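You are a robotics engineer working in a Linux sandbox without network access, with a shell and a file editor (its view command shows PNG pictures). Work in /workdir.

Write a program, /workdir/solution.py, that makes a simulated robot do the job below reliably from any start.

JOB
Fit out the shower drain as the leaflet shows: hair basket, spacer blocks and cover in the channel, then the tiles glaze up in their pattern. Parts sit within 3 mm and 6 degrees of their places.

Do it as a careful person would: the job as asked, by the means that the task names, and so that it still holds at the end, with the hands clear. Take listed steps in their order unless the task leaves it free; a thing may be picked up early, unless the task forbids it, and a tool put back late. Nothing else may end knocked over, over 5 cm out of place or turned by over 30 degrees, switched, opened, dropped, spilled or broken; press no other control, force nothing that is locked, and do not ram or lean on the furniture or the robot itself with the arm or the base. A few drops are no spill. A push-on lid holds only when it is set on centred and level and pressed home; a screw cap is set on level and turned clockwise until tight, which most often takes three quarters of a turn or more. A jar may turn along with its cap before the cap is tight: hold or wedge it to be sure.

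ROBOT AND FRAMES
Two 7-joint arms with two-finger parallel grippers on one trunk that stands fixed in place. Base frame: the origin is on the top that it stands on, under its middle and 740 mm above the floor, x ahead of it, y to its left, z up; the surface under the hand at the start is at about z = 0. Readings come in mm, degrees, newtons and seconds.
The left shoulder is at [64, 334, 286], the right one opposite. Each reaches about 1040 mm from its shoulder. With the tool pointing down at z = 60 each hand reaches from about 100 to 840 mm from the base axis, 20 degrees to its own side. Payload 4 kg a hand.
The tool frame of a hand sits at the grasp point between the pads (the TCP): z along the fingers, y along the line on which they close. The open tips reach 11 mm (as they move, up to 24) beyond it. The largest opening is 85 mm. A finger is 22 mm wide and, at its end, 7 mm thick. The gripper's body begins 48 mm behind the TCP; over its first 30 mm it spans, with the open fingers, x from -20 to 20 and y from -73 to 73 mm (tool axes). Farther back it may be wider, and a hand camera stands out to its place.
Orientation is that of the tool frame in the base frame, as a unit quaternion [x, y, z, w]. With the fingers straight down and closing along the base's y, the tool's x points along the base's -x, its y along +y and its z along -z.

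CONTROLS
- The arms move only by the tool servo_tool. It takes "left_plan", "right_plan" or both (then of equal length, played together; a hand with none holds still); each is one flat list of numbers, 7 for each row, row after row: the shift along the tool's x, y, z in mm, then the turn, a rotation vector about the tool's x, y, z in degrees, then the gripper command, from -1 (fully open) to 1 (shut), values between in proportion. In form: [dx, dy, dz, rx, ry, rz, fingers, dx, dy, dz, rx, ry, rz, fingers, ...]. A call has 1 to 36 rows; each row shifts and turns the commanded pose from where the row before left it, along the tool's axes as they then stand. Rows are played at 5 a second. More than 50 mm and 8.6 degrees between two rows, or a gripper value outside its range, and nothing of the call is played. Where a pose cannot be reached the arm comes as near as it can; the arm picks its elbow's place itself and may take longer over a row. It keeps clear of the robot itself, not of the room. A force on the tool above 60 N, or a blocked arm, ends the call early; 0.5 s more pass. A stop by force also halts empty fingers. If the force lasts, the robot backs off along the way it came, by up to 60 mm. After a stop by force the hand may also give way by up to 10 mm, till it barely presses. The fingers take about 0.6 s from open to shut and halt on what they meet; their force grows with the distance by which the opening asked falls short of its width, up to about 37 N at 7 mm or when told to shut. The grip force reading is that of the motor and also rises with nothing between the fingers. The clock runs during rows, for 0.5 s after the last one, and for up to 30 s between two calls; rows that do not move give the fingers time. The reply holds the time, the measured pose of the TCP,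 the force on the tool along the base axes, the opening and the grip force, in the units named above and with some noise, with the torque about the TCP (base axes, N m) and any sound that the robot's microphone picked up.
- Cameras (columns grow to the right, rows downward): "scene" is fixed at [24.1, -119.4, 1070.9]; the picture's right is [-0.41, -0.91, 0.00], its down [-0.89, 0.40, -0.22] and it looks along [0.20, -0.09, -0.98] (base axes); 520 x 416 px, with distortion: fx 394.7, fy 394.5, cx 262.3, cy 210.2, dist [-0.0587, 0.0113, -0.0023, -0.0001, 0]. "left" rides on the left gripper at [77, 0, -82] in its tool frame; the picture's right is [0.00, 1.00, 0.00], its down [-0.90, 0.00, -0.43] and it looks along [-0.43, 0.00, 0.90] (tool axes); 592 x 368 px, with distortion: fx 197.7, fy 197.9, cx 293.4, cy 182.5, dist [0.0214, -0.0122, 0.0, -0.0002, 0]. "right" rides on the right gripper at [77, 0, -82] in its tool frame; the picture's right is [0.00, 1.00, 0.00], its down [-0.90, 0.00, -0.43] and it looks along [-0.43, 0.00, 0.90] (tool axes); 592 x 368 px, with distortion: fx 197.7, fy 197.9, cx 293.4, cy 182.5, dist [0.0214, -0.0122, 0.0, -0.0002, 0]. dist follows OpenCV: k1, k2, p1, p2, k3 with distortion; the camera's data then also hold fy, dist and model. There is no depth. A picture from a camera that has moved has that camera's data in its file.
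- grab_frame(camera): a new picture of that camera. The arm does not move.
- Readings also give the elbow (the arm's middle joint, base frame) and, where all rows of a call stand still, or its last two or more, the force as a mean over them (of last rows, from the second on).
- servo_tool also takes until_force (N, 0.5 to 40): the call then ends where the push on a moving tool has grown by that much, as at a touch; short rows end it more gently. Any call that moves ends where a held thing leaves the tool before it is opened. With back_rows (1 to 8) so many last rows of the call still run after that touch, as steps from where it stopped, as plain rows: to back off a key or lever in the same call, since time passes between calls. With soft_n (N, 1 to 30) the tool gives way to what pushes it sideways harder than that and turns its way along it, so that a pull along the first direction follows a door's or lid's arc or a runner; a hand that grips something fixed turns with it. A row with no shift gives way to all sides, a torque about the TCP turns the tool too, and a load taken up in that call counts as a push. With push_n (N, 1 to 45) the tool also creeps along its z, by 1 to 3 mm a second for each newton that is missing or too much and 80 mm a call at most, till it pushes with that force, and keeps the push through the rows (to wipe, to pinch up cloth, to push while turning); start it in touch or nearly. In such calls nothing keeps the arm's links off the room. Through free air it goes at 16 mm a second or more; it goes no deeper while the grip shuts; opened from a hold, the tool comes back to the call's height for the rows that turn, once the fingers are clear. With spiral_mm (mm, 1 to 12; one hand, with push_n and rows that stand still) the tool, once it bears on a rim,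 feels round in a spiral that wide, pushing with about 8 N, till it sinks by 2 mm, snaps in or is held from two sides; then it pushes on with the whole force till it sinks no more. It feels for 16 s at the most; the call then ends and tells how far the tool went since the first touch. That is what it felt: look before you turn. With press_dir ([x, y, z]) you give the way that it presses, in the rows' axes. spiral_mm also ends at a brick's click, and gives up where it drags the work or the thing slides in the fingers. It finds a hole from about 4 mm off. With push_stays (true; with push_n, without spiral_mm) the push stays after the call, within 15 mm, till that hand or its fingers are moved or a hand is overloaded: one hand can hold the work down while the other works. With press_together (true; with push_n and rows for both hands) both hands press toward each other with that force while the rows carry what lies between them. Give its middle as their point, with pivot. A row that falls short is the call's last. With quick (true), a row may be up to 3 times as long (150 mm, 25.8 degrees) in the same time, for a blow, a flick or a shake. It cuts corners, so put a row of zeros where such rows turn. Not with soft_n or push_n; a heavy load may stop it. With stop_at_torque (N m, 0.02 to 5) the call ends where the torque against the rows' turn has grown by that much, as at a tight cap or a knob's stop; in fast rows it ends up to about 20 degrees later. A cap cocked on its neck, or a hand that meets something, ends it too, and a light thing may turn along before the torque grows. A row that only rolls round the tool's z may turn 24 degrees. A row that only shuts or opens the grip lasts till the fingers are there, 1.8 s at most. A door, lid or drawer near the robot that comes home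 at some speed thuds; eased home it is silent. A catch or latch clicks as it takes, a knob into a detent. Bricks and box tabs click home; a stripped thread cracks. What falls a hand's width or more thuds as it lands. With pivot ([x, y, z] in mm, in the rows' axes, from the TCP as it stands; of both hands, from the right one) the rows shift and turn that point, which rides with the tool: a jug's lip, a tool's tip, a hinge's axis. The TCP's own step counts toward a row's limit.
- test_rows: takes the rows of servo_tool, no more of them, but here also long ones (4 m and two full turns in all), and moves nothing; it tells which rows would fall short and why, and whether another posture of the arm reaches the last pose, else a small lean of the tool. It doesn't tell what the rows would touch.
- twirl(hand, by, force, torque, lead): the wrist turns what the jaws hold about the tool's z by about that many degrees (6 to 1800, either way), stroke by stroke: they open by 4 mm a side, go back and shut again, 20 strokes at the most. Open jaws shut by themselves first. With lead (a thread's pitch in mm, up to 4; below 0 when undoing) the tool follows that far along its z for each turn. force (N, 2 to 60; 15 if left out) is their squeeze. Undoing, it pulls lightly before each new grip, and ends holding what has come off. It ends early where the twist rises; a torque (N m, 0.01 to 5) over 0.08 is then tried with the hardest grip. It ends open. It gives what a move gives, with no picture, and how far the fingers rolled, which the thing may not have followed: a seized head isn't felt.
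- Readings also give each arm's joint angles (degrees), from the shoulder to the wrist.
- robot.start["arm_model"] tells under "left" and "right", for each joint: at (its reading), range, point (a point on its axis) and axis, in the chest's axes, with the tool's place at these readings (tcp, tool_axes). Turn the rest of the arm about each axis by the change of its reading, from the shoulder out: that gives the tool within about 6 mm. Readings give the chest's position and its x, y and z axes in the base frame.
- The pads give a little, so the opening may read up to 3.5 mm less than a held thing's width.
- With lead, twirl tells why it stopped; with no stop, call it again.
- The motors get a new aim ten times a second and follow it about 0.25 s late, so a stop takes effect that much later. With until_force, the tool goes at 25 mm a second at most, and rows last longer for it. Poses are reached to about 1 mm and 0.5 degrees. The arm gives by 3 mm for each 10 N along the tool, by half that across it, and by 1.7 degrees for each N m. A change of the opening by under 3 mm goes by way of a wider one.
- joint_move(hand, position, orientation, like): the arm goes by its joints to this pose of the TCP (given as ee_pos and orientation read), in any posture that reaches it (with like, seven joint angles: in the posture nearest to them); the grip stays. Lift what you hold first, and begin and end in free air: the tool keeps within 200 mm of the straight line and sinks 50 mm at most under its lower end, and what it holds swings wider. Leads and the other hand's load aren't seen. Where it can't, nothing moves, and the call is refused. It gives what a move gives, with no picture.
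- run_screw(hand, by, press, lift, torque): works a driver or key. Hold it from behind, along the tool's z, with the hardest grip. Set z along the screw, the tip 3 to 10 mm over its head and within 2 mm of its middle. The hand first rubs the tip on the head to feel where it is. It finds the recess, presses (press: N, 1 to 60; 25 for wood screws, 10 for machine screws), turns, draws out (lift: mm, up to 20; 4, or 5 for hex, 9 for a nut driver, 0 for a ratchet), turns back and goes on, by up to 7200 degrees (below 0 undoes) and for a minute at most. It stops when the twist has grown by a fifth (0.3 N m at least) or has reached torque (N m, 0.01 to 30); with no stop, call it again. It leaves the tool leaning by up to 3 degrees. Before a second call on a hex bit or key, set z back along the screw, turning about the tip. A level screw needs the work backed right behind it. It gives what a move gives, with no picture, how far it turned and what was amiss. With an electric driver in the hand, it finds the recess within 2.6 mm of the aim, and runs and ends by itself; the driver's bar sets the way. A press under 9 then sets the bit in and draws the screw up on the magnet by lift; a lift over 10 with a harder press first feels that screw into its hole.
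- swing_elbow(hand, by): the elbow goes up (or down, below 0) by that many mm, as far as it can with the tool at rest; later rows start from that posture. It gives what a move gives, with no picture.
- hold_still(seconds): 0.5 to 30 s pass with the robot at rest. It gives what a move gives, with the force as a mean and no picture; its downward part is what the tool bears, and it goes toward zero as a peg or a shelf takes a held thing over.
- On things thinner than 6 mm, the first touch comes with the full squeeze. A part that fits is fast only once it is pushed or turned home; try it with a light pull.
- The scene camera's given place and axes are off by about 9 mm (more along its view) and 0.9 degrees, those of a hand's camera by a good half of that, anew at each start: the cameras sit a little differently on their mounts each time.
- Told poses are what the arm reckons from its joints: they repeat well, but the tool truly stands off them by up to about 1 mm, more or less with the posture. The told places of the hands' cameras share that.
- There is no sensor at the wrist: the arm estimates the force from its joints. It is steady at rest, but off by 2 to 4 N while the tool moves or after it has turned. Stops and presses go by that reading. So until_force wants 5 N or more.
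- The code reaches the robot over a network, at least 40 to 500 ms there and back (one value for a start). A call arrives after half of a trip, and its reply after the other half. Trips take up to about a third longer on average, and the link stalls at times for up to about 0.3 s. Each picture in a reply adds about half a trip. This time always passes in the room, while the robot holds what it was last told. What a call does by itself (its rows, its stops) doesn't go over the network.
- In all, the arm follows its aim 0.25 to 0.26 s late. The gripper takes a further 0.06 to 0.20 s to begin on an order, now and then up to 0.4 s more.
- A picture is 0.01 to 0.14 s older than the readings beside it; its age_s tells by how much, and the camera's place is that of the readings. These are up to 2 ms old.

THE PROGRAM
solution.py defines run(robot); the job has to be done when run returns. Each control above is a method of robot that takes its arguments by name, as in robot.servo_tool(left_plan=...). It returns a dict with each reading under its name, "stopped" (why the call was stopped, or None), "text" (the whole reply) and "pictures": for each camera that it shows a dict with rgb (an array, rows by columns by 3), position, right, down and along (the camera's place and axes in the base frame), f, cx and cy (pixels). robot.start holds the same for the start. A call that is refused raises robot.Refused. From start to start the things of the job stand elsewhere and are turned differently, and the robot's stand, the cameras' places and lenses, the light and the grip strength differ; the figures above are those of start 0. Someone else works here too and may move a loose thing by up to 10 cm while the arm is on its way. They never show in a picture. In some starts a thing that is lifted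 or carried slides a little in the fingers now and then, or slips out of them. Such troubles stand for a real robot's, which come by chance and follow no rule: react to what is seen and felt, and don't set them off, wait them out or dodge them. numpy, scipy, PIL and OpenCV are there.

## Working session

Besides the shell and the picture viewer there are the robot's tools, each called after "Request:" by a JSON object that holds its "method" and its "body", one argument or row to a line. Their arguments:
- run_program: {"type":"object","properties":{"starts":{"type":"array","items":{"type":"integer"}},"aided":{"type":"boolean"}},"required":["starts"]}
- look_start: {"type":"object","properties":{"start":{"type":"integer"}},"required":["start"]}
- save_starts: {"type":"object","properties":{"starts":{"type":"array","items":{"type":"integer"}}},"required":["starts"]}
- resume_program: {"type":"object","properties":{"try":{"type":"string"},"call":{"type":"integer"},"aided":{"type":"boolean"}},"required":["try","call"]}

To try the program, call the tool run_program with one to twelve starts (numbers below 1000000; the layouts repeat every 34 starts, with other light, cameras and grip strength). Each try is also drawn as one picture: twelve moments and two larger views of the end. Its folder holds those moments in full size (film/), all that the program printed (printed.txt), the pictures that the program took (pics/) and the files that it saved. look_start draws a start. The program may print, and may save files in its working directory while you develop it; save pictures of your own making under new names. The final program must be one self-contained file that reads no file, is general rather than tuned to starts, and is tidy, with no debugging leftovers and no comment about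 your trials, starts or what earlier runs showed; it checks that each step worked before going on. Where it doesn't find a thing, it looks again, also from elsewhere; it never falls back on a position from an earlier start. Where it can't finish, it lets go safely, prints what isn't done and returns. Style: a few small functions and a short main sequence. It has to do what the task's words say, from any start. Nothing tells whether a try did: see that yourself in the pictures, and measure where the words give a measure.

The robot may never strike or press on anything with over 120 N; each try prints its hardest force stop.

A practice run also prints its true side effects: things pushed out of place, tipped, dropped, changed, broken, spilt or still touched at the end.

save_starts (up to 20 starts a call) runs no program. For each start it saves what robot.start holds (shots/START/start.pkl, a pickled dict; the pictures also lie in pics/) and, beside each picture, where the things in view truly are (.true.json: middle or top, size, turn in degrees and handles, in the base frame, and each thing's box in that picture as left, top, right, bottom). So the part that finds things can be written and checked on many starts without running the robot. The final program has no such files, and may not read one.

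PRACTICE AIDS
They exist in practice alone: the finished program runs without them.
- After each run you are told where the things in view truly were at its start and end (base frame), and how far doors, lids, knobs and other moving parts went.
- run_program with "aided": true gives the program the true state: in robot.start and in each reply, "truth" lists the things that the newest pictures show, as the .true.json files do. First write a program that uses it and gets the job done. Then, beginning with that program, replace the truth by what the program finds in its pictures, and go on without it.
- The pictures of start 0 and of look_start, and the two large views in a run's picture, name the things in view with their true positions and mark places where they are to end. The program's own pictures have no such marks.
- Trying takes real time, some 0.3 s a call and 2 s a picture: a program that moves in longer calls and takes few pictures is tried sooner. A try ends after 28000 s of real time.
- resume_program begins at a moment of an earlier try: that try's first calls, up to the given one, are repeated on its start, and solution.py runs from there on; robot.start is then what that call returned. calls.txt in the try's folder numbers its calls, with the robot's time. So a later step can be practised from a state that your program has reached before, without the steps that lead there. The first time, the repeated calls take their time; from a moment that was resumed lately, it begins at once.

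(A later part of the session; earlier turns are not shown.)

```bash
cd /workdir; cat dev/src/e_model.py dev/src/f_scene.py
```

```text
# ---------------------------------------------------------------- shapes of the things
# A shape is a list of edge points: place, direction, the way its face looks, group and shade.
# Groups 0 to 3 are the four sides, group 4 is a telling mark and group 5 is faint detail.
# Inner faces of steel look dark: shade is 1 if such a face is over the edge, -1 if under it.

UP = (0, 0, 1)


def line(a, b, facing=UP, group=0, shade=0):
    a, b = np.array(a, float), np.array(b, float)
    length = np.linalg.norm(b - a)
    count = int(min(length / 2, 60))
    return [(*a + t * (b - a), *(b - a) / length, *facing, group, shade)
            for t in (np.arange(count) + 0.5) / count]


def rectangle(half_x, half_y, z, walls=0, shade=0):
    """Four edges, of a top face or (walls 1, -1) of outer or inner walls."""
    corners = [(x * half_x, y * half_y, z) for x, y in ((1, -1), (1, 1), (-1, 1), (-1, -1))]
    outward = np.array([(1, 0, 0), (0, 1, 0), (-1, 0, 0), (0, -1, 0)])
    return [point for k in range(4) for point in line(
        corners[k], corners[(k + 1) % 4], walls * outward[k] if walls else UP, k, shade)]


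def circle(radius, z, x=0.0, walls=0, group=None, count=32):
    angles = 2 * np.pi * np.arange(count) / count
    return [(x + radius * c, radius * s, z, -s, c, 0, *((c, s, 0) if walls else UP),
             4 * k // count if group is None else group, 0)
            for k, (c, s) in enumerate(zip(np.cos(angles), np.sin(angles)))]


def printed(a, b, group):
    """A line on a leaflet, between points given across and up its face."""
    return line(*apply(LEAN, [(0, *a), (0, *b)]), -LEAN[:3, 0], group)


@dataclass(eq=False)
class Kind:
    """A kind of thing. Its frame stands in the middle of its foot, with y across the grip."""
    name: str
    edges: list
    body: list
    level: float            # height of the outline that it is searched by
    symmetry: float = 180   # the turn after which it looks the same; 0 if round
    grips: tuple = ()       # place of the finger tips and width; the first is the one to fit it by
    touch: tuple = ()       # where a finger presses on it to drag it
    rolls: tuple = ()       # if it lies wrongly: its middle's heights as quarter turns right it

    def __post_init__(self):
        self.edges = np.array(self.edges, float)
        self.radius = np.linalg.norm(self.edges[:, :2], axis=1).max()

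    def spread(self, across, up=0.0, tip=0.0):
        """Doubt about a pose, as shifts and turns that move the edges by these lengths."""
        degrees = 45 / self.radius
        return np.array([across, across, up, tip * 1.5, tip * degrees,
                         across * degrees * bool(self.symmetry)])

    def close_spread(self, across):
        """The doubt that one close look can settle; it does not show the ends of a long thing."""
        return self.spread(across) * (self.radius < 100, 1, 1, 1, 1, 1)


BASKET_Z, FLOOR_Z, COVER_Z, RIM_Z = 12.0, 46.0, 60.0, 62.0
PIN_X, CELL_PITCH, CELL_FLOOR = 110.0, 49.0, 4.0
PATTERN = ('green', 'white', 'blue')        # from the middle of the cover to its ends
BARE = 'bare'                               # the back of a tile
TINTS = {'green': (-0.47, 0.08), 'white': (-0.16, -0.26), 'blue': (-0.58, -0.73),
         'orange': (0.43, 0.65), BARE: (-0.05, -0.09)}      # against the table's
LEAN = turn('y', 30)
TILE = Kind('tile', rectangle(22.2, 22.2, 10.7) + rectangle(22.2, 22.2, 0.3, walls=1),
            [box(22.5, 22.5, 0, 11)], 10.7, 90, [(shift(z=3.5), 45)], (0, 0, 11))
SPACER = Kind('spacer block', rectangle(28.8, 10.8, 13.8) + rectangle(28.8, 10.8, 0.2, walls=1)
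              + [point for x in (16, -16) for point in circle(3.7, 13.8, x, group=4, count=12)],
              [box(29, 11, 0, 14)], 13.8, 180, [(shift(z=3.5), 22), (flat(0, 0, 3.5, 90), 58)],
              (0, 0, 14))
TILE_GLAZE_DOWN = replace(TILE, rolls=(5.5, 22.5, 5.5))
SPACER_ON_SIDE = Kind('spacer block',
                      rectangle(6.8, 28.8, 21.8) + rectangle(6.8, 28.8, 0.2, walls=1),
                      [box(7, 29, 0, 22)], 21.8, 180, [(shift(z=8), 58), (flat(0, 0, 8, 90), 14)],
                      (0, 0, 22), rolls=(11, 7))
BASKET = Kind('hair basket', circle(20.5, 26) + circle(18, 26) + circle(20, 0, walls=1)
              + circle(7, 45.2, group=4, count=20),
              [box(19, 19, 0, 26), box(7, 7, 26, 46)], 26, 0, [(shift(z=35), 14)])
RIBS = [point for x in CELL_PITCH * np.arange(-2, 3) for side in (1, -1)
        for z, shade in ((CELL_FLOOR, 1), (7, -1))
        for point in line((x + side, -20, z), (x + side, 20, z), (side, 0, 0), 5, shade)]
COVER = Kind('cover', rectangle(149, 26.5, 8.5) + rectangle(149, 26.5, 0, walls=1) + RIBS
             + rectangle(146, 23.5, 8.5, walls=-1, shade=-1) + rectangle(146, 23.5, 8.5, walls=1)
             + rectangle(146, 23.5, CELL_FLOOR, walls=-1, shade=1),
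             [box(149, 26.5, 0, 8.5)], 8.5, 180, [(shift(z=2.5), 53)],
             (CELL_PITCH / 2, 0, CELL_FLOOR))
CHANNEL = Kind('channel', rectangle(156, 36, RIM_Z) + rectangle(153, 33, RIM_Z, walls=1)
               + rectangle(153, 33, RIM_Z, walls=-1, shade=-1)
               + rectangle(153, 33, FLOOR_Z, walls=-1) + circle(22.3, FLOOR_Z, group=4, count=48)
               + line((-157, 45, FLOOR_Z), (157, 45, FLOOR_Z), (0, 1, 0.6), 1)
               + line((-157, -45, FLOOR_Z), (157, -45, FLOOR_Z), (0, -1, 0.6), 3),
               [box(180, 47, 0, 10), box(157, 45, 0, FLOOR_Z)]
               + [box(156, 1.5, FLOOR_Z, RIM_Z, y=y) for y in (-34.5, 34.5)]
               + [box(1.5, 36, FLOOR_Z, RIM_Z, x=x) for x in (-154.5, 154.5)], RIM_Z)
LEAFLET = Kind('leaflet', printed((-210, 6.5), (0, 6.5), 0) + printed((0, 6.5), (210, 6.5), 2)
               + printed((210, 6.5), (210, 200), 1) + printed((-210, 6.5), (-210, 200), 3),
               [Solid(LEAN @ shift(3, 0, 157), (3, 210, 150), 2), box(98, 210, 0, 5, x=100)],
               6.5 * LEAN[2, 2])


@dataclass(eq=False)
class Thing:
    kind: Kind
    pose: np.ndarray
    colour: str = ''
    gauged: dict = field(default_factory=dict)      # its pose as each hand measured it
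    tiled: list = field(default_factory=list)       # the seats on it that hold a tile

    @property
    def name(self):
        return f'{self.colour} {self.kind.name}'.strip()

    @property
    def shape(self):
        """Its kind, with the faces of the tiles that it holds."""
        face = np.array(rectangle(22.2, 22.2, TILE.level))
        faces = [np.c_[apply(seat, face[:, :3]), face[:, 3:9], np.tile((5, 0), (len(face), 1))]
                 for seat in self.tiled]
        return replace(self.kind, edges=np.concatenate([self.kind.edges, *faces]))

    @property
    def solids(self):
        return [Solid(self.pose @ solid.pose, solid.half, solid.radius) for solid in self.kind.body]

    @property
    def points(self):
        """Points that fill its bounds."""
        return np.concatenate([apply(solid.pose, LATTICE * solid.half) for solid in self.solids])


# ---------------------------------------------------------------- finding and measuring

def visible(kind, pose, view, screens):
    """The edge points that a view shows, and the directions across them, from dark to light."""
    points, eye = apply(pose, kind.edges[:, :3]), view.camera[:3, 3]
    along, facing = kind.edges[:, 3:6] @ pose[:3, :3].T, kind.edges[:, 6:9] @ pose[:3, :3].T
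    pixels = view.pixels(points)
    keep = (((facing * (eye - points)).sum(1) > 0.08 * np.linalg.norm(eye - points, axis=1))
            & (view.sample(pixels, view.open) > 0))
    for solid in screens:
        keep &= ~solid.hides(eye, points)
    across = (view.pixels(points + along) - pixels)[:, ::-1] * (1, -1)
    darkward = view.pixels(points + kind.edges[:, 10:] * pose[:3, 2]) - pixels
    across[(across * darkward).sum(1) > 0] *= -1
    across /= np.linalg.norm(across, axis=1, keepdims=True) + 1e-9
    return kind.edges[keep], across[keep]


def step_across(view, pixels, across, shaded=False):
    """The change of colour over edge points; over shaded ones only a rise counts."""
    across = np.float32(across)
    rise = np.float32(view.sample(pixels + across)) - view.sample(pixels - across)
    least = np.outer(np.where(shaded, 0, -255), np.ones(3)).astype(np.float32)
    return np.sqrt(np.square(np.maximum(rise, least)) @ np.ones(3, np.float32))


def fit(kind, pose, views, spread, screens=(), rounds=12):
    """The pose near this one at which the shape's edges lie best on the pictures' edges."""
    seen = [(view, *visible(kind, pose, view, screens)) for view in views]
    seen = [entry for entry in seen if len(entry[1]) > 8]
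    free = np.flatnonzero(spread)
    if not (seen and len(free)):
        return pose
    spread = np.array(spread, float)[free]
    mean, scatter = np.zeros(len(free)), np.diag(spread ** 2)
    random = np.random.default_rng(0)
    steps = np.zeros((60 * len(free), 6))
    for _ in range(rounds):
        steps[:, free] = random.multivariate_normal(mean, scatter, len(steps))
        score = -3 * ((steps[:, free] / spread) ** 2).sum(1)
        poses = pose @ from_steps(steps)
        for view, edges, across in seen:
            pixels = view.pixels(edges[:, :3], poses)
            width = np.maximum(0.5 * (pixels[:30] * across).sum(-1).std(0), 0.6 * ZOOM)[:, None]
            score += np.sqrt(step_across(view, pixels, across * width, edges[:, 10]) + 6).sum(-1)
        best = steps[np.argsort(-score)[:len(steps) // 8]][:, free]
        mean, scatter = best.mean(0), 0.15 * scatter + 1.2 * np.cov(best.T).reshape(scatter.shape)
    steps[0, free] = mean
    return pose @ from_steps(steps[0])


def match(kind, pose, views, screens):
    """Mean strength of the pictures' edges under the shape's edges."""
    strengths = [0.0]
    for view in views:
        edges, across = visible(kind, pose, view, screens)
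        if len(edges):
            pixels = view.pixels(edges[:, :3], pose)
            strengths += list(np.sqrt(step_across(view, pixels, 0.6 * ZOOM * across, edges[:, 10])))
    return np.mean(strengths)


def support(kind, pose, views, screens=()):
    """Share of each group of the shape's edges that the pictures bear out; nan where unseen."""
    hits, counts = np.zeros(6), np.zeros(6)
    for view in views:
        edges, across = visible(kind, pose, view, screens)
        if len(edges):
            pixels = view.pixels(edges[:, :3], pose)
            over = step_across(view, pixels, ZOOM * across, edges[:, 10])
            lengthwise = step_across(view, pixels, ZOOM * across[:, ::-1] * (1, -1))
            group = edges[:, 9].astype(int)
            hits += np.bincount(group, over > 14 + 2 * lengthwise, 6)
            counts += np.bincount(group, minlength=6)
    return np.where(counts > 3, (hits + 4) / (counts + 6), np.nan)[:5]


def belief(kind, pose, views, screens=(), groups=3):
    """From 0 to 1, how surely the thing is there: its weakest edges count most."""
    shares = support(kind, pose, views, screens)
    shares = np.sort(shares[~np.isnan(shares)])
    return (2 * shares[:2].mean() + shares.mean()) / 3 if len(shares) >= groups else 0.0


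def edge_field(views, frame, size):
    """Mean direction of the edges that the views show on a plane, as cos and sin of twice it."""
    total, count = np.zeros((2, size[1], size[0]), np.float32), 0.3
    for view in views:
        laid = np.float32(view.from_above(frame, size))
        dx, dy = cv2.Sobel(laid, -1, 1, 0) / 4, cv2.Sobel(laid, -1, 0, 1) / 4
        xx, xy, yy = (dx * dx).sum(-1), (dx * dy).sum(-1), (dy * dy).sum(-1)
        seen = cv2.erode(view.from_above(frame, size, view.open), np.ones((3, 3)))
        total += seen * np.array([xx - yy, 2 * xy]) / (xx + yy + 35 ** 2)
        count = count + seen
    return total / count


def scan(kind, views, area, z=0.0, most=12, cell=2.0):
    """The likeliest poses, standing at a height, for a shape's outline."""
    frame, size = ground(area, z + kind.level, cell)
    directions = edge_field(views, frame, size)
    outline = kind.edges[np.isclose(kind.edges[:, 2], kind.level)]
    radius = int(kind.radius / cell) + 2
    span = 15 if kind is LEAFLET else max(kind.symmetry, 0.1) / 2
    yaws = np.arange(-span, span, 120 / radius)
    weights = np.bincount(outline[:, 9].astype(int))[outline[:, 9].astype(int)] ** -0.5
    best, best_yaw = np.zeros((2, size[1], size[0]), np.float32)
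    for yaw in yaws:
        column, row, _ = np.int32(np.round(apply(turn('z', yaw), outline[:, :3]) / cell)).T + radius
        normal = np.arctan2(outline[:, 4], outline[:, 3]) + np.radians(yaw + 90)
        kernels = np.zeros((2, 2 * radius + 1, 2 * radius + 1), np.float32)
        for kernel, wave in zip(kernels, (np.cos(2 * normal), np.sin(2 * normal))):
            np.add.at(kernel, (row, column), wave * weights / weights.sum())
        score = sum(cv2.filter2D(part, -1, kernel, borderType=cv2.BORDER_CONSTANT)
                    for part, kernel in zip(directions, kernels))
        best_yaw[score > best] = yaw
        best = np.maximum(best, score)
    rows, columns = np.nonzero((best == cv2.dilate(best, np.ones((13, 13)))) & (best > 0.15))
    order = np.argsort(-best[rows, columns])[:most]
    return [flat(area[0] + cell * c, area[2] + cell * r, z, float(best_yaw[r, c]))
            for r, c in zip(rows[order], columns[order])]


def colour_of(kind, pose, views, screens):
    """The colour of a tile or block, from the view with the least glare on it."""
    if kind not in (TILE, SPACER, SPACER_ON_SIDE):
        return ''
    points = apply(pose, LATTICE[::4] * kind.body[0].half * (0.65, 0.65, 0) + (0, 0, kind.level))
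    colours = []
    for view in views:
        pixels = view.pixels(points)
        keep = view.sample(pixels, view.open) > 0
        for solid in screens:
            keep &= ~solid.hides(view.camera[:3, 3], points)
        if keep.mean() > 0.5:
            colours.append((np.median(view.sample(pixels)[keep], 0), view))
    if not colours:
        return ''
    colour, view = min(colours, key=lambda entry: entry[0].sum())
    seen = tint(colour) - bare_table(view, *ground(area_round(pose, 130), 0, 4))[1]
    return min(TINTS, key=lambda name: np.linalg.norm(seen - TINTS[name]))


# ---------------------------------------------------------------- the scene

STOCK = [(LEAFLET, '', 2), (CHANNEL, '', 1), (COVER, '', 1), (BASKET, '', 1), (SPACER, 'orange', 2)]
STOCK += [(TILE, colour, 2) for colour in PATTERN]
PARK = {'right': shift(200, -620, 380) @ pointing_down(90),
        'left': shift(340, 300, 400) @ pointing_down(90)}
SURVEY = {'right': [(360, -100, 0, 0), (400, -430, -40, -10), (230, -560, -110, 0),
                    (320, -300, -90, -10), (170, -130, -130, 0), (330, -250, 120, 0),
                    (170, -520, 120, -10)],
          'left': [(380, 200, 10, 0), (330, 30, 90, -10), (170, 130, 150, 0),
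                   (300, 150, -110, -10)]}
REACH, FAR_SIDE = (-150, 750, -800, 500), (200, 750, -800, 500)
OFFSETS = [flat(0, 0), flat(-40, 30, 0, 25), flat(30, -40, -30, -25)]
SURVEY_Z, LOW_THINGS, TALL_THINGS = 330.0, 80.0, 280.0
SURE, LIKELY, POSSIBLE = 0.52, 0.43, 0.35


class Scene:
    """The arms and what is known of the things on the table."""

    def __init__(self, robot):
        self.robot, self.shared = robot, dict(robot.start)
        self.arms = {hand: Arm(robot, hand, self.shared) for hand in SIDE}
        self.things, self.spots, self.ceiling = [], [], TALL_THINGS
        self.unreached = {hand: [] for hand in SIDE}

    def every(self, kind, colour=''):
        return [thing for thing in self.things if thing.kind is kind and thing.colour == colour]

    def solids(self, *without):
        return [solid for thing in self.things if thing not in without for solid in thing.solids]

    def around(self, part, pose):
        """The solids near a part at a pose, without those that it stands on or in."""
        below = pose[:3, 3] - np.outer(np.arange(0, 70, 3), UP)
        return [solid for solid in self.solids(part) if 0 < solid.distance(below).min() < 350]

    def tall(self):
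        return [solid for leaflet in self.every(LEAFLET) for solid in leaflet.solids]

    def look(self, arm):
        picture = self.robot.grab_frame(camera=arm.hand)['pictures'][arm.hand]
        idle = self.arms[other(arm.hand)]
        view = View(arm, picture, POST + arm_solids(arm.hand, arm.joints)[:2]
                    + arm_solids(idle.hand, idle.joints))
        view.uncover(self.tall())
        return view

    def move(self, arm, goal, load=None):
        """Take the tool to a pose through free air; tell whether it came there."""
        balls = hand_balls(max(arm.asked, arm.opening))
        if load:
            points = apply(inv(arm.tool), load.points[::2])
            balls = np.r_[balls, np.c_[points, np.zeros(len(points))]]
        idle = self.arms[other(arm.hand)]
        solids = robot_solids(idle.hand, idle.joints) + self.tall()
        solids.append(box(2000, 2000, -100, self.ceiling))
        posture, room = inverse(arm.hand, goal)
        postures = room > 0 and route(arm.hand, arm.joints, posture, balls, solids)
        if postures and follow(arm, postures):
            return True
        self.unreached[arm.hand].append(posture)
        return False

    def park(self, arm):
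        return self.move(arm, PARK[arm.hand])

    def travel(self, arm, goal, load=None):
        if not (self.park(self.arms[other(arm.hand)]) and self.move(arm, goal, load)):
            raise Trouble(f'the {arm.hand} hand did not get through')


def rated(scene, kind, pose, views, spread):
    """The belief in a thing of a kind near a pose, and that thing."""
    screens = scene.solids()
    pose = fit(kind, pose, views, spread, screens)
    if kind is LEAFLET and (support(kind, pose, views)[[0, 2]] > 0.6).any():
        lengthwise = pose @ shift(y=np.arange(-90, 90, 2.5))
        pose = max(lengthwise, key=lambda pose: belief(kind, pose, views))
        pose = fit(kind, pose, views, spread)
    return (belief(kind, pose, views, screens),
            Thing(kind, pose, colour_of(kind, pose, views, screens)))


def candidates(scene, kind, views, area, spread, z=0.0, most=14):
    """Things of a kind that the views may show, each with its belief, the surest first."""
    scene.robot.hold_still(seconds=0.5)     # keeps the link alive through a long search
    found = [rated(scene, kind, pose, views, spread) for pose in scan(kind, views, area, z, most)]
    return sorted(found, key=lambda entry: -entry[0])


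def stands_free(scene, thing):
    """Whether the upper half of a thing is clear of all that is known."""
    points = thing.points[np.tile(LATTICE[:, 2] >= 0, len(thing.solids))]
    return all(solid.distance(points).min() > -2.5 for solid in scene.solids(thing))


def take_stock(scene, views, least):
    """Add what the views show of the wanted things; tell the names of those still missing."""
    found, missing = {}, []
    for kind, colour, count in STOCK:
        if kind not in found and len(scene.every(kind, colour)) < count:
            area, most = (FAR_SIDE, 40) if kind is LEAFLET else (REACH, 14)
            found[kind] = candidates(scene, kind, views, area, kind.spread(2), most=most)
        for sure, thing in found.get(kind, []):
            if (sure > least and thing.colour == colour and len(scene.every(kind, colour)) < count
                    and stands_free(scene, thing)):
                scene.things.append(thing)
        if kind is LEAFLET:
            for view in views:
                view.uncover(scene.tall())
        missing += [Thing(kind, None, colour).name] * (count - len(scene.every(kind, colour)))
    return missing


def overview(scene, offset):
    """Pictures of the whole table from both hands."""
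    views = []
    for hand, stations in SURVEY.items():
        arm = scene.arms[hand]
        scene.park(scene.arms[other(hand)])
        for x, y, yaw, tilt in stations:
            if scene.move(arm, shift(x, y, SURVEY_Z) @ pointing_down(yaw, tilt) @ offset):
                views.append(scene.look(arm))
    return views


def survey(scene):
    """Calibrate the hand cameras and find everything, looking again for what is missing."""
    for arm in scene.arms.values():
        arm.slide(shift(z=max(SURVEY_Z - arm.tool[2, 3], 0)) @ arm.tool, 40)
    views = []
    for offset, least in zip(OFFSETS, (SURE, LIKELY, POSSIBLE)):
        views += overview(scene, offset)
        for arm in scene.arms.values():
            calibrate(arm, [view for view in views if view.arm is arm])
        for view in views:
            view.uncover(scene.tall())
        missing = take_stock(scene, views, least)
        if not missing:
            break
    else:
        raise Trouble('not found: ' + ', '.join(missing))
    scene.ceiling = LOW_THINGS
    places = [thing.pose[:2, 3] for thing in scene.things if thing.kind is not LEAFLET]
    between = np.round([(a + b) / 2 for a in places for b in places], -1)
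    scene.spots = between[np.unique(between // 45, axis=0, return_index=True)[1]]
```

```bash
cd /workdir; cat dev/t59.py; echo ------; cat dev/t41.py; echo -----; cat dev/tail_debug.py; ls runs | tail -40
```

```text
src=open('/workdir/dev/t41.py').read(); sys_argv=__import__('sys').argv; sys_argv[1:]=['0']
exec(src.split("for st in (map")[0])
sc=truth_scene(3); st=3
for h in SIDE: _swing(sc.arms[h],inverse(h,PARK[h])[0])
steps=leaflet_steps(sc)
for s in steps[:6]: s.part.pose=s.target
step=min(steps[6:8],key=lambda s:apart(s.part.pose,flat(157,216))); step.part.pose=flat(92,276,0,125)
for doubt in range(4):
    t=time.time()
    try: w=plan(sc,step.part,step.target,doubt); print(w.action,w.hand,w.cost,w.goal[:2,3],np.degrees(np.arccos(-w.hold[2,2])),time.time()-t)
    except Trouble as e: print(e,time.time()-t)
try: fit_in(sc,step)
except Trouble as e: print(e)
print(LOGS)
------
# kinematic dry run: planner + router on truth layouts; args: seed, layouts
exec(open('/workdir/dev/t9.py').read().split("if __name__")[0])
seed=int(sys.argv[1]); LOGS=[]
def _swing(self,q): 
    T=forward(self.hand,q)[3]; self.shared[self.hand+'_joint angles']=q; self.shared[self.hand+'_ee_pos']=T[:3,3]; self.shared[self.hand+'_orientation']=Rotation.from_matrix(T[:3,:3]).as_quat(); self.aim=T; return True
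Arm.swing=_swing
Arm.slide=lambda self,goal,pace=0,**k: _swing(self,inverse(self.hand,goal)[0])
def _f(self,o): self.asked=o; self.shared[self.hand+'_opening']=o
Arm.fingers=_f
class V_: camera=shift(400,0,900)
Scene.look=lambda self,arm: V_
holding=lambda *a: True
recognise=lambda *a,**k: True
fit=lambda kind,pose,*a,**k: pose
def lower(arm,pose,entry): arm.slide(pose); return 0
def find_again(scene,step):
    p=step.part
    if p.pose[2,3]>80: p.pose=flat(*p.pose[:2,3],0,yaw_of(p.pose))
    if LOGS and 'TURN' in LOGS[-1]: p.kind=step.kind
_route=route
def route(hand,a,b,*r):
    t=time.time(); w=_route(hand,a,b,*r); t=time.time()-t
    if w is None: pickle.dump((hand,a,b,r[0],[(x.pose,x.half,x.radius) for x in r[1]]),open('/tmp/noroute%d.pkl'%st,'wb'))
    if w is None: LOGS.append('NOROUTE(%s %s>%s %.0fs)'%(hand[0],forward(hand,a)[3][:3,3].round(),forward(hand,b)[3][:3,3].round(),t))
    elif len(w)>3 or t>3: LOGS.append('[%d %.0fs]'%(len(w),t))
    return w
_adv=advance
def advance(sc,step,c):
    p=step.part; tilt=np.degrees(np.arcsin(-c.hold[2,0]))
    LOGS.append((p.colour if step.kind is TILE else p.kind.name)[0].upper()+':'+(f'{c.hand[0]}{tilt:.0f}' if c.width else f'DRAG[{c.hand[0]}{np.degrees(np.arccos(min(1,-c.hold[2,2]))):.0f} {c.cost:.0f}]')+('x' if c.width==58 else '')+('' if c.final else 'TURN%.0f'%c.cost if c.action=='turn over' else '>')); _adv(sc,step,c)
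_lr=look_round
def look_round(sc,centre,sides,*a):
    v=_lr(sc,centre,sides,*a)
    if 0<len(v)<sides: LOGS.append('FEW%d(%s %s)'%(len(v),a[-1][0][0],np.round(centre)))
    return v
for st in (map(int,sys.argv[2:]) if sys.argv[2:] else range(34)):
    sc=truth_scene(st); LOGS.clear(); t=time.time(); rng=np.random.default_rng(seed*100+st)
    for h in SIDE: _swing(sc.arms[h],inverse(h,PARK[h])[0])
    steps=leaflet_steps(sc)
    for step in steps:
        p=step.part
        for _ in range(20 if seed else 0):
            a=rng.uniform(0,7); r=rng.uniform(30,100); P=shift(r*np.cos(a),r*np.sin(a))@p.pose@turn('z',rng.uniform(-40,40))
            if room_for(sc,p,P).min()>8 and P[0,3]>-60 and P[1,3]>sc.things[0].pose[1,3]-200: p.pose=P; break
        if seed>=100 and p.kind is TILE: p.kind=TILE_GLAZE_DOWN
        if seed>=100 and p.kind is SPACER: p.kind=SPACER_ON_SIDE; p.pose=p.pose@turn('z',90)
        try: fit_in(sc,step)
        except Trouble as e: LOGS.append('FAIL(%s %s)'%(e,p.pose[:2,3].round())); p.pose=step.target
    print(st,sc.things[0].pose[:2,3],' '.join(LOGS),'%.0fs'%(time.time()-t),flush=True)
-----


# ================================================================ dev hooks
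import pickle, time, traceback
np.set_printoptions(precision=2, suppress=True, linewidth=200)
LOG = []; STATE = {}
def P6(T): return '(%.1f %.1f %.1f | %.1f)' % (*T[:3, 3], yaw_of(T))
def T_(): return '%6.1f' % STATE['scene'].shared['t']
_Scene_init = Scene.__init__
def _init(self, robot): _Scene_init(self, robot); STATE['scene'] = self
Scene.__init__ = _init
_View_init = View.__init__
def _vinit(self, arm, picture, blockers):
    _View_init(self, arm, picture, blockers); sc = STATE['scene']; self.number = len(LOG)
    LOG.append(dict(hand=arm.hand, pic=picture, shared={k: v for k, v in sc.shared.items() if k not in ('pictures', 'truth', 'text')}, mount=arm.mount.copy(),
                    truth=sc.shared.get('truth'), things=[(t.kind.name, t.colour, t.pose.copy()) for t in sc.things], fits=[]))
View.__init__ = _vinit
def note(scene, thing, view, before, ok):
    LOG[view.number]['fits'].append((thing.kind.name, before, thing.pose.copy(), ok, None, [(t.kind.name, t.pose.copy()) for t in scene.things if t is not thing]))
_look = Scene.look
def _slook(self, arm):
    robot = self.robot
    class Spy:
        def grab_frame(_, **k):
            r = robot.grab_frame(**k); self.shared['truth'] = r.get('truth'); return r
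    self.robot = Spy()
    try: return _look(self, arm)
    finally: self.robot = robot
Scene.look = _slook
_recognise = recognise
def recognise(scene, thing, views, *a, **k):
    before = thing.pose.copy(); ok = _recognise(scene, thing, views, *a, **k)
    s = support(thing.kind, thing.pose, views, scene.solids(thing))
    print(T_(), ' v' + ','.join(str(v.number) for v in views), views and views[0].arm.hand[0], thing.name, ok, P6(thing.pose), 'd', to_steps(inv(before) @ thing.pose)[[0, 1, 5]], s, truth(thing.name, thing.pose))
    for v in views: note(scene, thing, v, before, ok)
    return ok
def truth(name, near):
    tr = [t for t in STATE['scene'].shared.get('truth') or [] if name.split()[-1] in t['name'] and 'leaflet' not in t['name']]
    tr = sorted(tr, key=lambda t: np.linalg.norm(np.array(t['centre']) - near[:3, 3]))
    return '' if not tr else 'TRUE %s %s %s' % (tr[0]['centre'], tr[0]['yaw'], 'tilt %s' % tr[0].get('tilt'))
_feel_home = feel_home
def feel_home(arm, step, way, goal, in_hand):
    part = step.part; seen = arm.tool @ in_hand
    LOG[-1]['fits'].append((part.kind.name, part.pose.copy(), seen, True, None, []))
    print(T_(), ' v%d' % (len(LOG) - 1), 'held', part.name, P6(seen), 'dx', (inv(part.pose) @ seen)[:3, 3], truth(part.name, seen))
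    STATE.update(step=step, goal=goal, held=in_hand, n=0)
    try: return _feel_home(arm, step, way, goal, in_hand)
    finally: STATE['step'] = None
_lower = lower
def lower(arm, pose, entry):
    up = _lower(arm, pose, entry)
    if STATE.get('step'):
        STATE['n'] += 1
        print(T_(), 'TRY', STATE['n'], arm.hand[0], STATE['step'].part.name, 'up %.1f' % up, 'gauge', to_steps(inv(STATE['goal']) @ arm.tool @ STATE['held'])[[0, 1, 5]])
    return up
_call = Arm.call
def _acall(self, control, aim, **arguments):
    ok = _call(self, control, aim, **arguments); sh = self.shared
    if 'position' not in arguments or not ok:
        print(T_(), '   ', self.hand[0], 'ok ' if ok else 'NO ', self.tool[:3, 3], 'miss', self.tool[:3, 3] - aim[:3, 3], 'op %.1f' % self.opening, 'F', self.reading('wrist_force'), (sh['stopped'] or '')[:90], 'G' if 'until_force' in arguments else '')
    return ok
Arm.call = _acall
_plan = plan
def plan(scene, part, target, doubt):
    c = _plan(scene, part, target, doubt)
    print(T_(), 'PLAN', part.name, P6(part.pose), '->', P6(c.goal), c.hand, 'tilt %.0f lean %.0f cost %.1f' % (np.degrees(np.arcsin(-c.hold[2, 0])), np.degrees(np.arccos(min(1,-c.hold[2, 2]))), c.cost), c.width, c.action, 'doubt', doubt)
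    return c
_survey = survey
def survey(scene):
    _survey(scene); print(T_(), 'surveyed', len(LOG))
    for t in scene.things: print('found', t.name, P6(t.pose))
_Trouble_init = Trouble.__init__
def _tinit(self, *a): _Trouble_init(self, *a); print(T_(), 'TROUBLE', *a)
Trouble.__init__ = _tinit
_done = Step.done.fget
def done(self):
    ok = _done(self); e = inv(self.target) @ self.part.pose
    if np.linalg.norm(e[:3, 3]) < 20: print(T_(), 'SEAT', self.part.name, ok, e[:3, 3], 'yaw %.1f tip %.1f' % ((yaw_of(e) + 45) % 90 - 45, np.degrees(np.arccos(min(1, e[2, 2])))))
    return ok
Step.done = property(done)
_find_again = find_again
def find_again(scene, step):
    _find_again(scene, step); part = step.part; print(T_(), 'FOUND', part.name, P6(part.pose), part.pose[2, :3], 'UPTURNED' * bool(part.kind.rolls), truth(part.name, part.pose))
_confirm = confirm
def confirm(scene, part, pose, views):
    ok = _confirm(scene, part, pose, views); print(T_(), ' v%d' % (len(LOG) - 1), 'CONFIRM', part.name, P6(pose.pose), pose.kind.rolls, ok); return ok
_route = route
def route(hand, a, b, *r):
    t = time.process_time(); w = _route(hand, a, b, *r)
    if w is None or len(w) > 3: print(T_(), 'ROUTE', hand, w and len(w), forward(hand, a)[3][:3, 3], forward(hand, b)[3][:3, 3], '%.1fs' % (time.process_time() - t))
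    return w
_swing = Arm.swing
def _sw(self, q):
    ok = _swing(self, q)
    if not ok: print(T_(), 'SWINGFAIL', self.hand, self.joints, q, forward(self.hand, q)[3][:3, 3])
    return ok
Arm.swing = _sw
import builtins, io
LINES = []
def print(*a):
    f = io.StringIO(); builtins.print(*a, file=f); LINES.append(f.getvalue())
_run = run
def run(robot):
    try: _run(robot)
    except Exception: print('CRASH', traceback.format_exc()[-900:])
    finally:
        pickle.dump(LOG, open('full.pkl', 'wb'))
        sc = STATE['scene']
        if sc.every(CHANNEL): print('channel', P6(sc.every(CHANNEL)[0].pose), 'views', len(LOG), 't', T_())
        open('dbg.txt', 'w').write(''.join(LINES))
        builtins.print(''.join(l for l in LINES if any(k in l for k in ('TROUBLE', 'CRASH', 'Stopped', 'views')))[:250])
020_start2040
020_start2045
020_start2048
020_start2051
020_start2054
020_start2057
020_start2059
020_start2064
021_start3000
021_start3003
021_start3006
021_start3009
021_start3012
021_start3015
021_start3018
021_start3021
021_start3024
021_start3027
021_start3030
021_start3033
022_start3033
023_start3033
024_start3003
024_start3006
024_start3021
024_start3024
024_start3030
024_start3033
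025_start4012
025_start4014
025_start4015
025_start4017
025_start4021
025_start4022
025_start4028
025_start4030
025_start4031
025_start4034
025_start4043
025_start4045
```

```bash
cd /workdir; cat dev/t57.py; cat dev/t53.py; ls runs/025_start4022 runs/025_start4031; grep -n "held cover" -B4 runs/024_start3003/dbg.txt | cut -c1-170 | head -30
```

```text
import re,glob,sys,numpy as np,collections
pat=re.compile(r'^ *([\d.]+) +([lr]) (ok|NO) +\[([^\]]*)\] miss \[([^\]]*)\] op ([\d.]+) F \[([^\]]*)\](.*)')
conf=[];rows=[]
for d in sorted(sum([glob.glob(f'/workdir/runs/{r}_start*') for r in sys.argv[1:]],[])):
    seq=[]
    L=open(d+'/dbg.txt').read().split('\n')
    for i,l in enumerate(L):
        m=pat.match(l)
        if m:
            seq.append(dict(ok=m[3]=='ok',p=np.array(m[4].split(),float),miss=np.array(m[5].split(),float),G=m[8].strip().endswith('G'),stop='stopped' in m[8]))
        elif ' held ' in l: seq=[]
        elif ' TRY ' in l:
            w=l.split(); name=' '.join(w[4:w.index('up')]); up=float(w[w.index('up')+1]); zf=seq[-1]['p'][2]; first=None; k=0; n=0
            while k<len(seq)-1:
                a,b=seq[k],seq[k+1]
                if a['G'] and not a['ok'] and b['G']:
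                    moved=a['p'][2]-b['p'][2]; conf.append((moved,b['stop'],b['p'][2]-zf+up)); n+=1
                    if first is None and (moved<1.0 or b['stop']): first=b['p'][2]-zf+up; pf=b['p']
                    k+=2
                else: k+=1
            nxt=next((x for x in L[i+1:i+12] if ' TRY ' in x or ' True (' in x or 'False (' in x or 'TROUBLE' in x),'')
            rows.append((d[-13:],name,first,up,n,'TRUE' in nxt and re.search(r'([\d.]+)\] \S+ tilt (\S+)',nxt).groups(),np.linalg.norm((pf-seq[-1]['p'])[:2]) if first is not None else 0)); seq=[]
c=np.array(conf,float); print('moved hist',dict(zip(np.arange(-.5,4,.25),np.histogram(c[:,0],np.arange(-.5,4.1,.25))[0].tolist())))
print('stopped share when moved<1:',c[c[:,0]<1,1].mean(),'  heights when moved 0.5..1.6:',np.sort(c[(c[:,0]>.5)&(c[:,0]<1.6),2]).round(1))
for kind in ('tile','spacer','basket','cover'):
    R=[r for r in rows if kind in r[1]]; acc=[r for r in R if r[5]]
    print(kind,len(R),'accepted',len(acc),'no first',sum(r[2] is None for r in R),'rounds',collections.Counter(r[4] for r in R),'drift mean %.2f max %.1f'%(np.mean([r[6] for r in R]),max(r[6] for r in R)))
    f=np.array([r[2] for r in acc if r[2] is not None]); e=np.r_[-9,np.arange(0,5.1,.5),8,12,99]
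    print('  first-contact of accepted',dict(zip(e.tolist(),np.histogram(f,e)[0].tolist())))
    if kind=='tile':
        print('  first>1.9 accepted',sorted((round(r[2],1),r[3],r[5][1]) for r in acc if r[2] and r[2]>1.9))
        print('  rejected',sorted((round(r[2],1),r[3]) for r in R if r[2] and not r[5] and r[3]<3.5))
# absolute end errors from aided runs' last truth
import pickle,glob,re,numpy as np,sys
np.set_printoptions(precision=2,suppress=True,linewidth=200)
rows=[];sp=[];bk=[];cv=[];ch=[]
for d in sorted(sum([glob.glob(f'/workdir/runs/{r}_start*') for r in sys.argv[1:]],[])):
    txt=open(d+'/dbg.txt').read(); m=re.search(r'^channel \((\S+) (\S+)',txt,re.M)
    if not m: continue
    c=np.array(m.groups(),float); C=np.round((c-(295,-383))/50)*50+(295,-383); ch.append(c-C)
    L=pickle.load(open(d+'/full.pkl','rb')); last={}
    seen=set()
    for e in L:
        for t in e['truth'] or []:
            p=np.array(t['centre'])
            if t['name']=='spacer block' and p[2]==53 and abs(abs(p[1]-C[1])-110)<3: last['s%d'%(p[1]>C[1])]=p[:2]-C-(0,110*np.sign(p[1]-C[1]))
            if t['name']=='hair basket' and p[2]==35: last['b']=p[:2]-C
            if t['name']=='drain cover' and p[2]==64: last['c']=p[:2]-C; last.setdefault('c0',p[:2]-C)
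            if 'mosaic' in t['name'] and p[2]==70:
                k=np.floor((p[1]-C[1])/49); last['t%d'%k]=p[:2]-C-(0,49*(k+.5))
    T=np.array([v for k,v in last.items() if k[0]=='t'])
    sp+=[v for k,v in last.items() if k[0]=='s']; bk+=[last['b']] if 'b' in last else []
    if len(T)==6:
        cv.append(last['c']); rows.append(T)
        print(d[-14:],'chan meas',c-C,'cover',last['c0'],last['c'],'tiles mean',T.mean(0),'max %.1f'%np.linalg.norm(T,axis=1).max(),'rel %.1f'%np.linalg.norm(T-last['c'],axis=1).max())
for n,a in (('chan',ch),('spacer',sp),('basket',bk),('cover',cv),('tiles',np.concatenate(rows or [np.zeros((1,2))]))): a=np.array(a if len(a) else [[0,0]]); print(n,len(a),a.mean(0),a.std(0),a.min(0),a.max(0))
runs/025_start4022:
calls.txt
film
film.png
pics
printed.txt
solution.py

runs/025_start4031:
calls.txt
film
film.png
pics
printed.txt
solution.py
122- 461.0     l ok  [ 400.4 -343.2   33.9] miss [ 0.16  1.2  -0.01] op 63.1 F [ 0.7  1.5 -0.3]  G
123- 462.5     l ok  [ 400.5 -343.3   23.8] miss [ 0.4   1.38 -0.77] op 63.1 F [-1.2  0.7  0.5]  G
124- 464.1     l ok  [ 400. -344.   25.] miss [-0.1   0.68  0.43] op 53.2 F [-0.8  0.2  1.4]  
125- 466.7     l ok  [ 400.3 -343.5  124.1] miss [ 0.3  0.5 -0.9] op 53.2 F [-1.   0.7 -4. ]  
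126: 468.1  v40 held cover (295.1 -383.7 100.0 | 90.1) dx [0. 0. 0.] TRUE [295.0, -383.0, 104.0] 90.0 tilt 0
--
326- 962.2     l ok  [ 296.2 -383.2   93.2] miss [-0.56  0.02 -0.1 ] op 63.1 F [ 0.  -0.1 -1. ]  G
327- 963.5     l ok  [ 297.2 -383.1   86.2] miss [0.19 0.08 1.57] op 63.1 F [-1.8  0.3 -0.1]  G
328- 965.3     l ok  [ 296.9 -383.1   85.8] miss [-0.11  0.08  1.17] op 53.6 F [-1.3  0.1  1.1]  
329- 967.5     l ok  [ 296.5 -383.3  127.1] miss [-0.4 -0.2  1.3] op 53.6 F [-0.2  1.1 -6.4]  
330: 970.2  v80 held cover (295.1 -383.4 100.0 | 90.0) dx [-0.  0.  0.] TRUE [295.0, -384.0, 104.0] 90.0 tilt 1
```

```bash
cd /workdir; for s in 4022 4031; do tail -30 runs/025_start$s/printed.txt | cut -c1-300; wc -l runs/025_start$s/calls.txt; tail -5 runs/025_start$s/calls.txt | cut -c1-200; done; grep -h TRY runs/024_*/dbg.txt | grep tile | awk '{print $5,$8}' | sort | awk '{a[$1]=a[$1]" "$2} END{for(k in a) print k, a[k]}'
```

```text
961 runs/025_start4022/calls.txt
957 1772.7 s joint_move
958 1773.6 s joint_move
959 1773.7 s grab_frame
960 1784.1 s joint_move
961 1785.5 s joint_move
1241 runs/025_start4031/calls.txt
1237 2389.2 s grab_frame
1238 2391.0 s joint_move
1239 2391.8 s joint_move
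1240 2398.9 s joint_move
1241 2399.7 s joint_move
white  0.2 0.5 0.8 1.0 1.2 1.3 1.3 1.4 1.4 1.6 1.8 2.1 2.2 3.4 3.4 3.4 3.6 5.4 8.1
green  0.2 0.3 0.4 0.4 0.9 0.9 1.2 1.3 1.6 1.6 1.9 2.0 2.6 2.6 2.7 2.8 2.9 4.1 4.5 4.7 6.5
blue  -0.3 0.2 0.3 0.6 0.7 0.8 0.9 0.9 1.2 1.4 1.4 1.4 1.4 2.2 4.3 4.4 4.4 8.2
```

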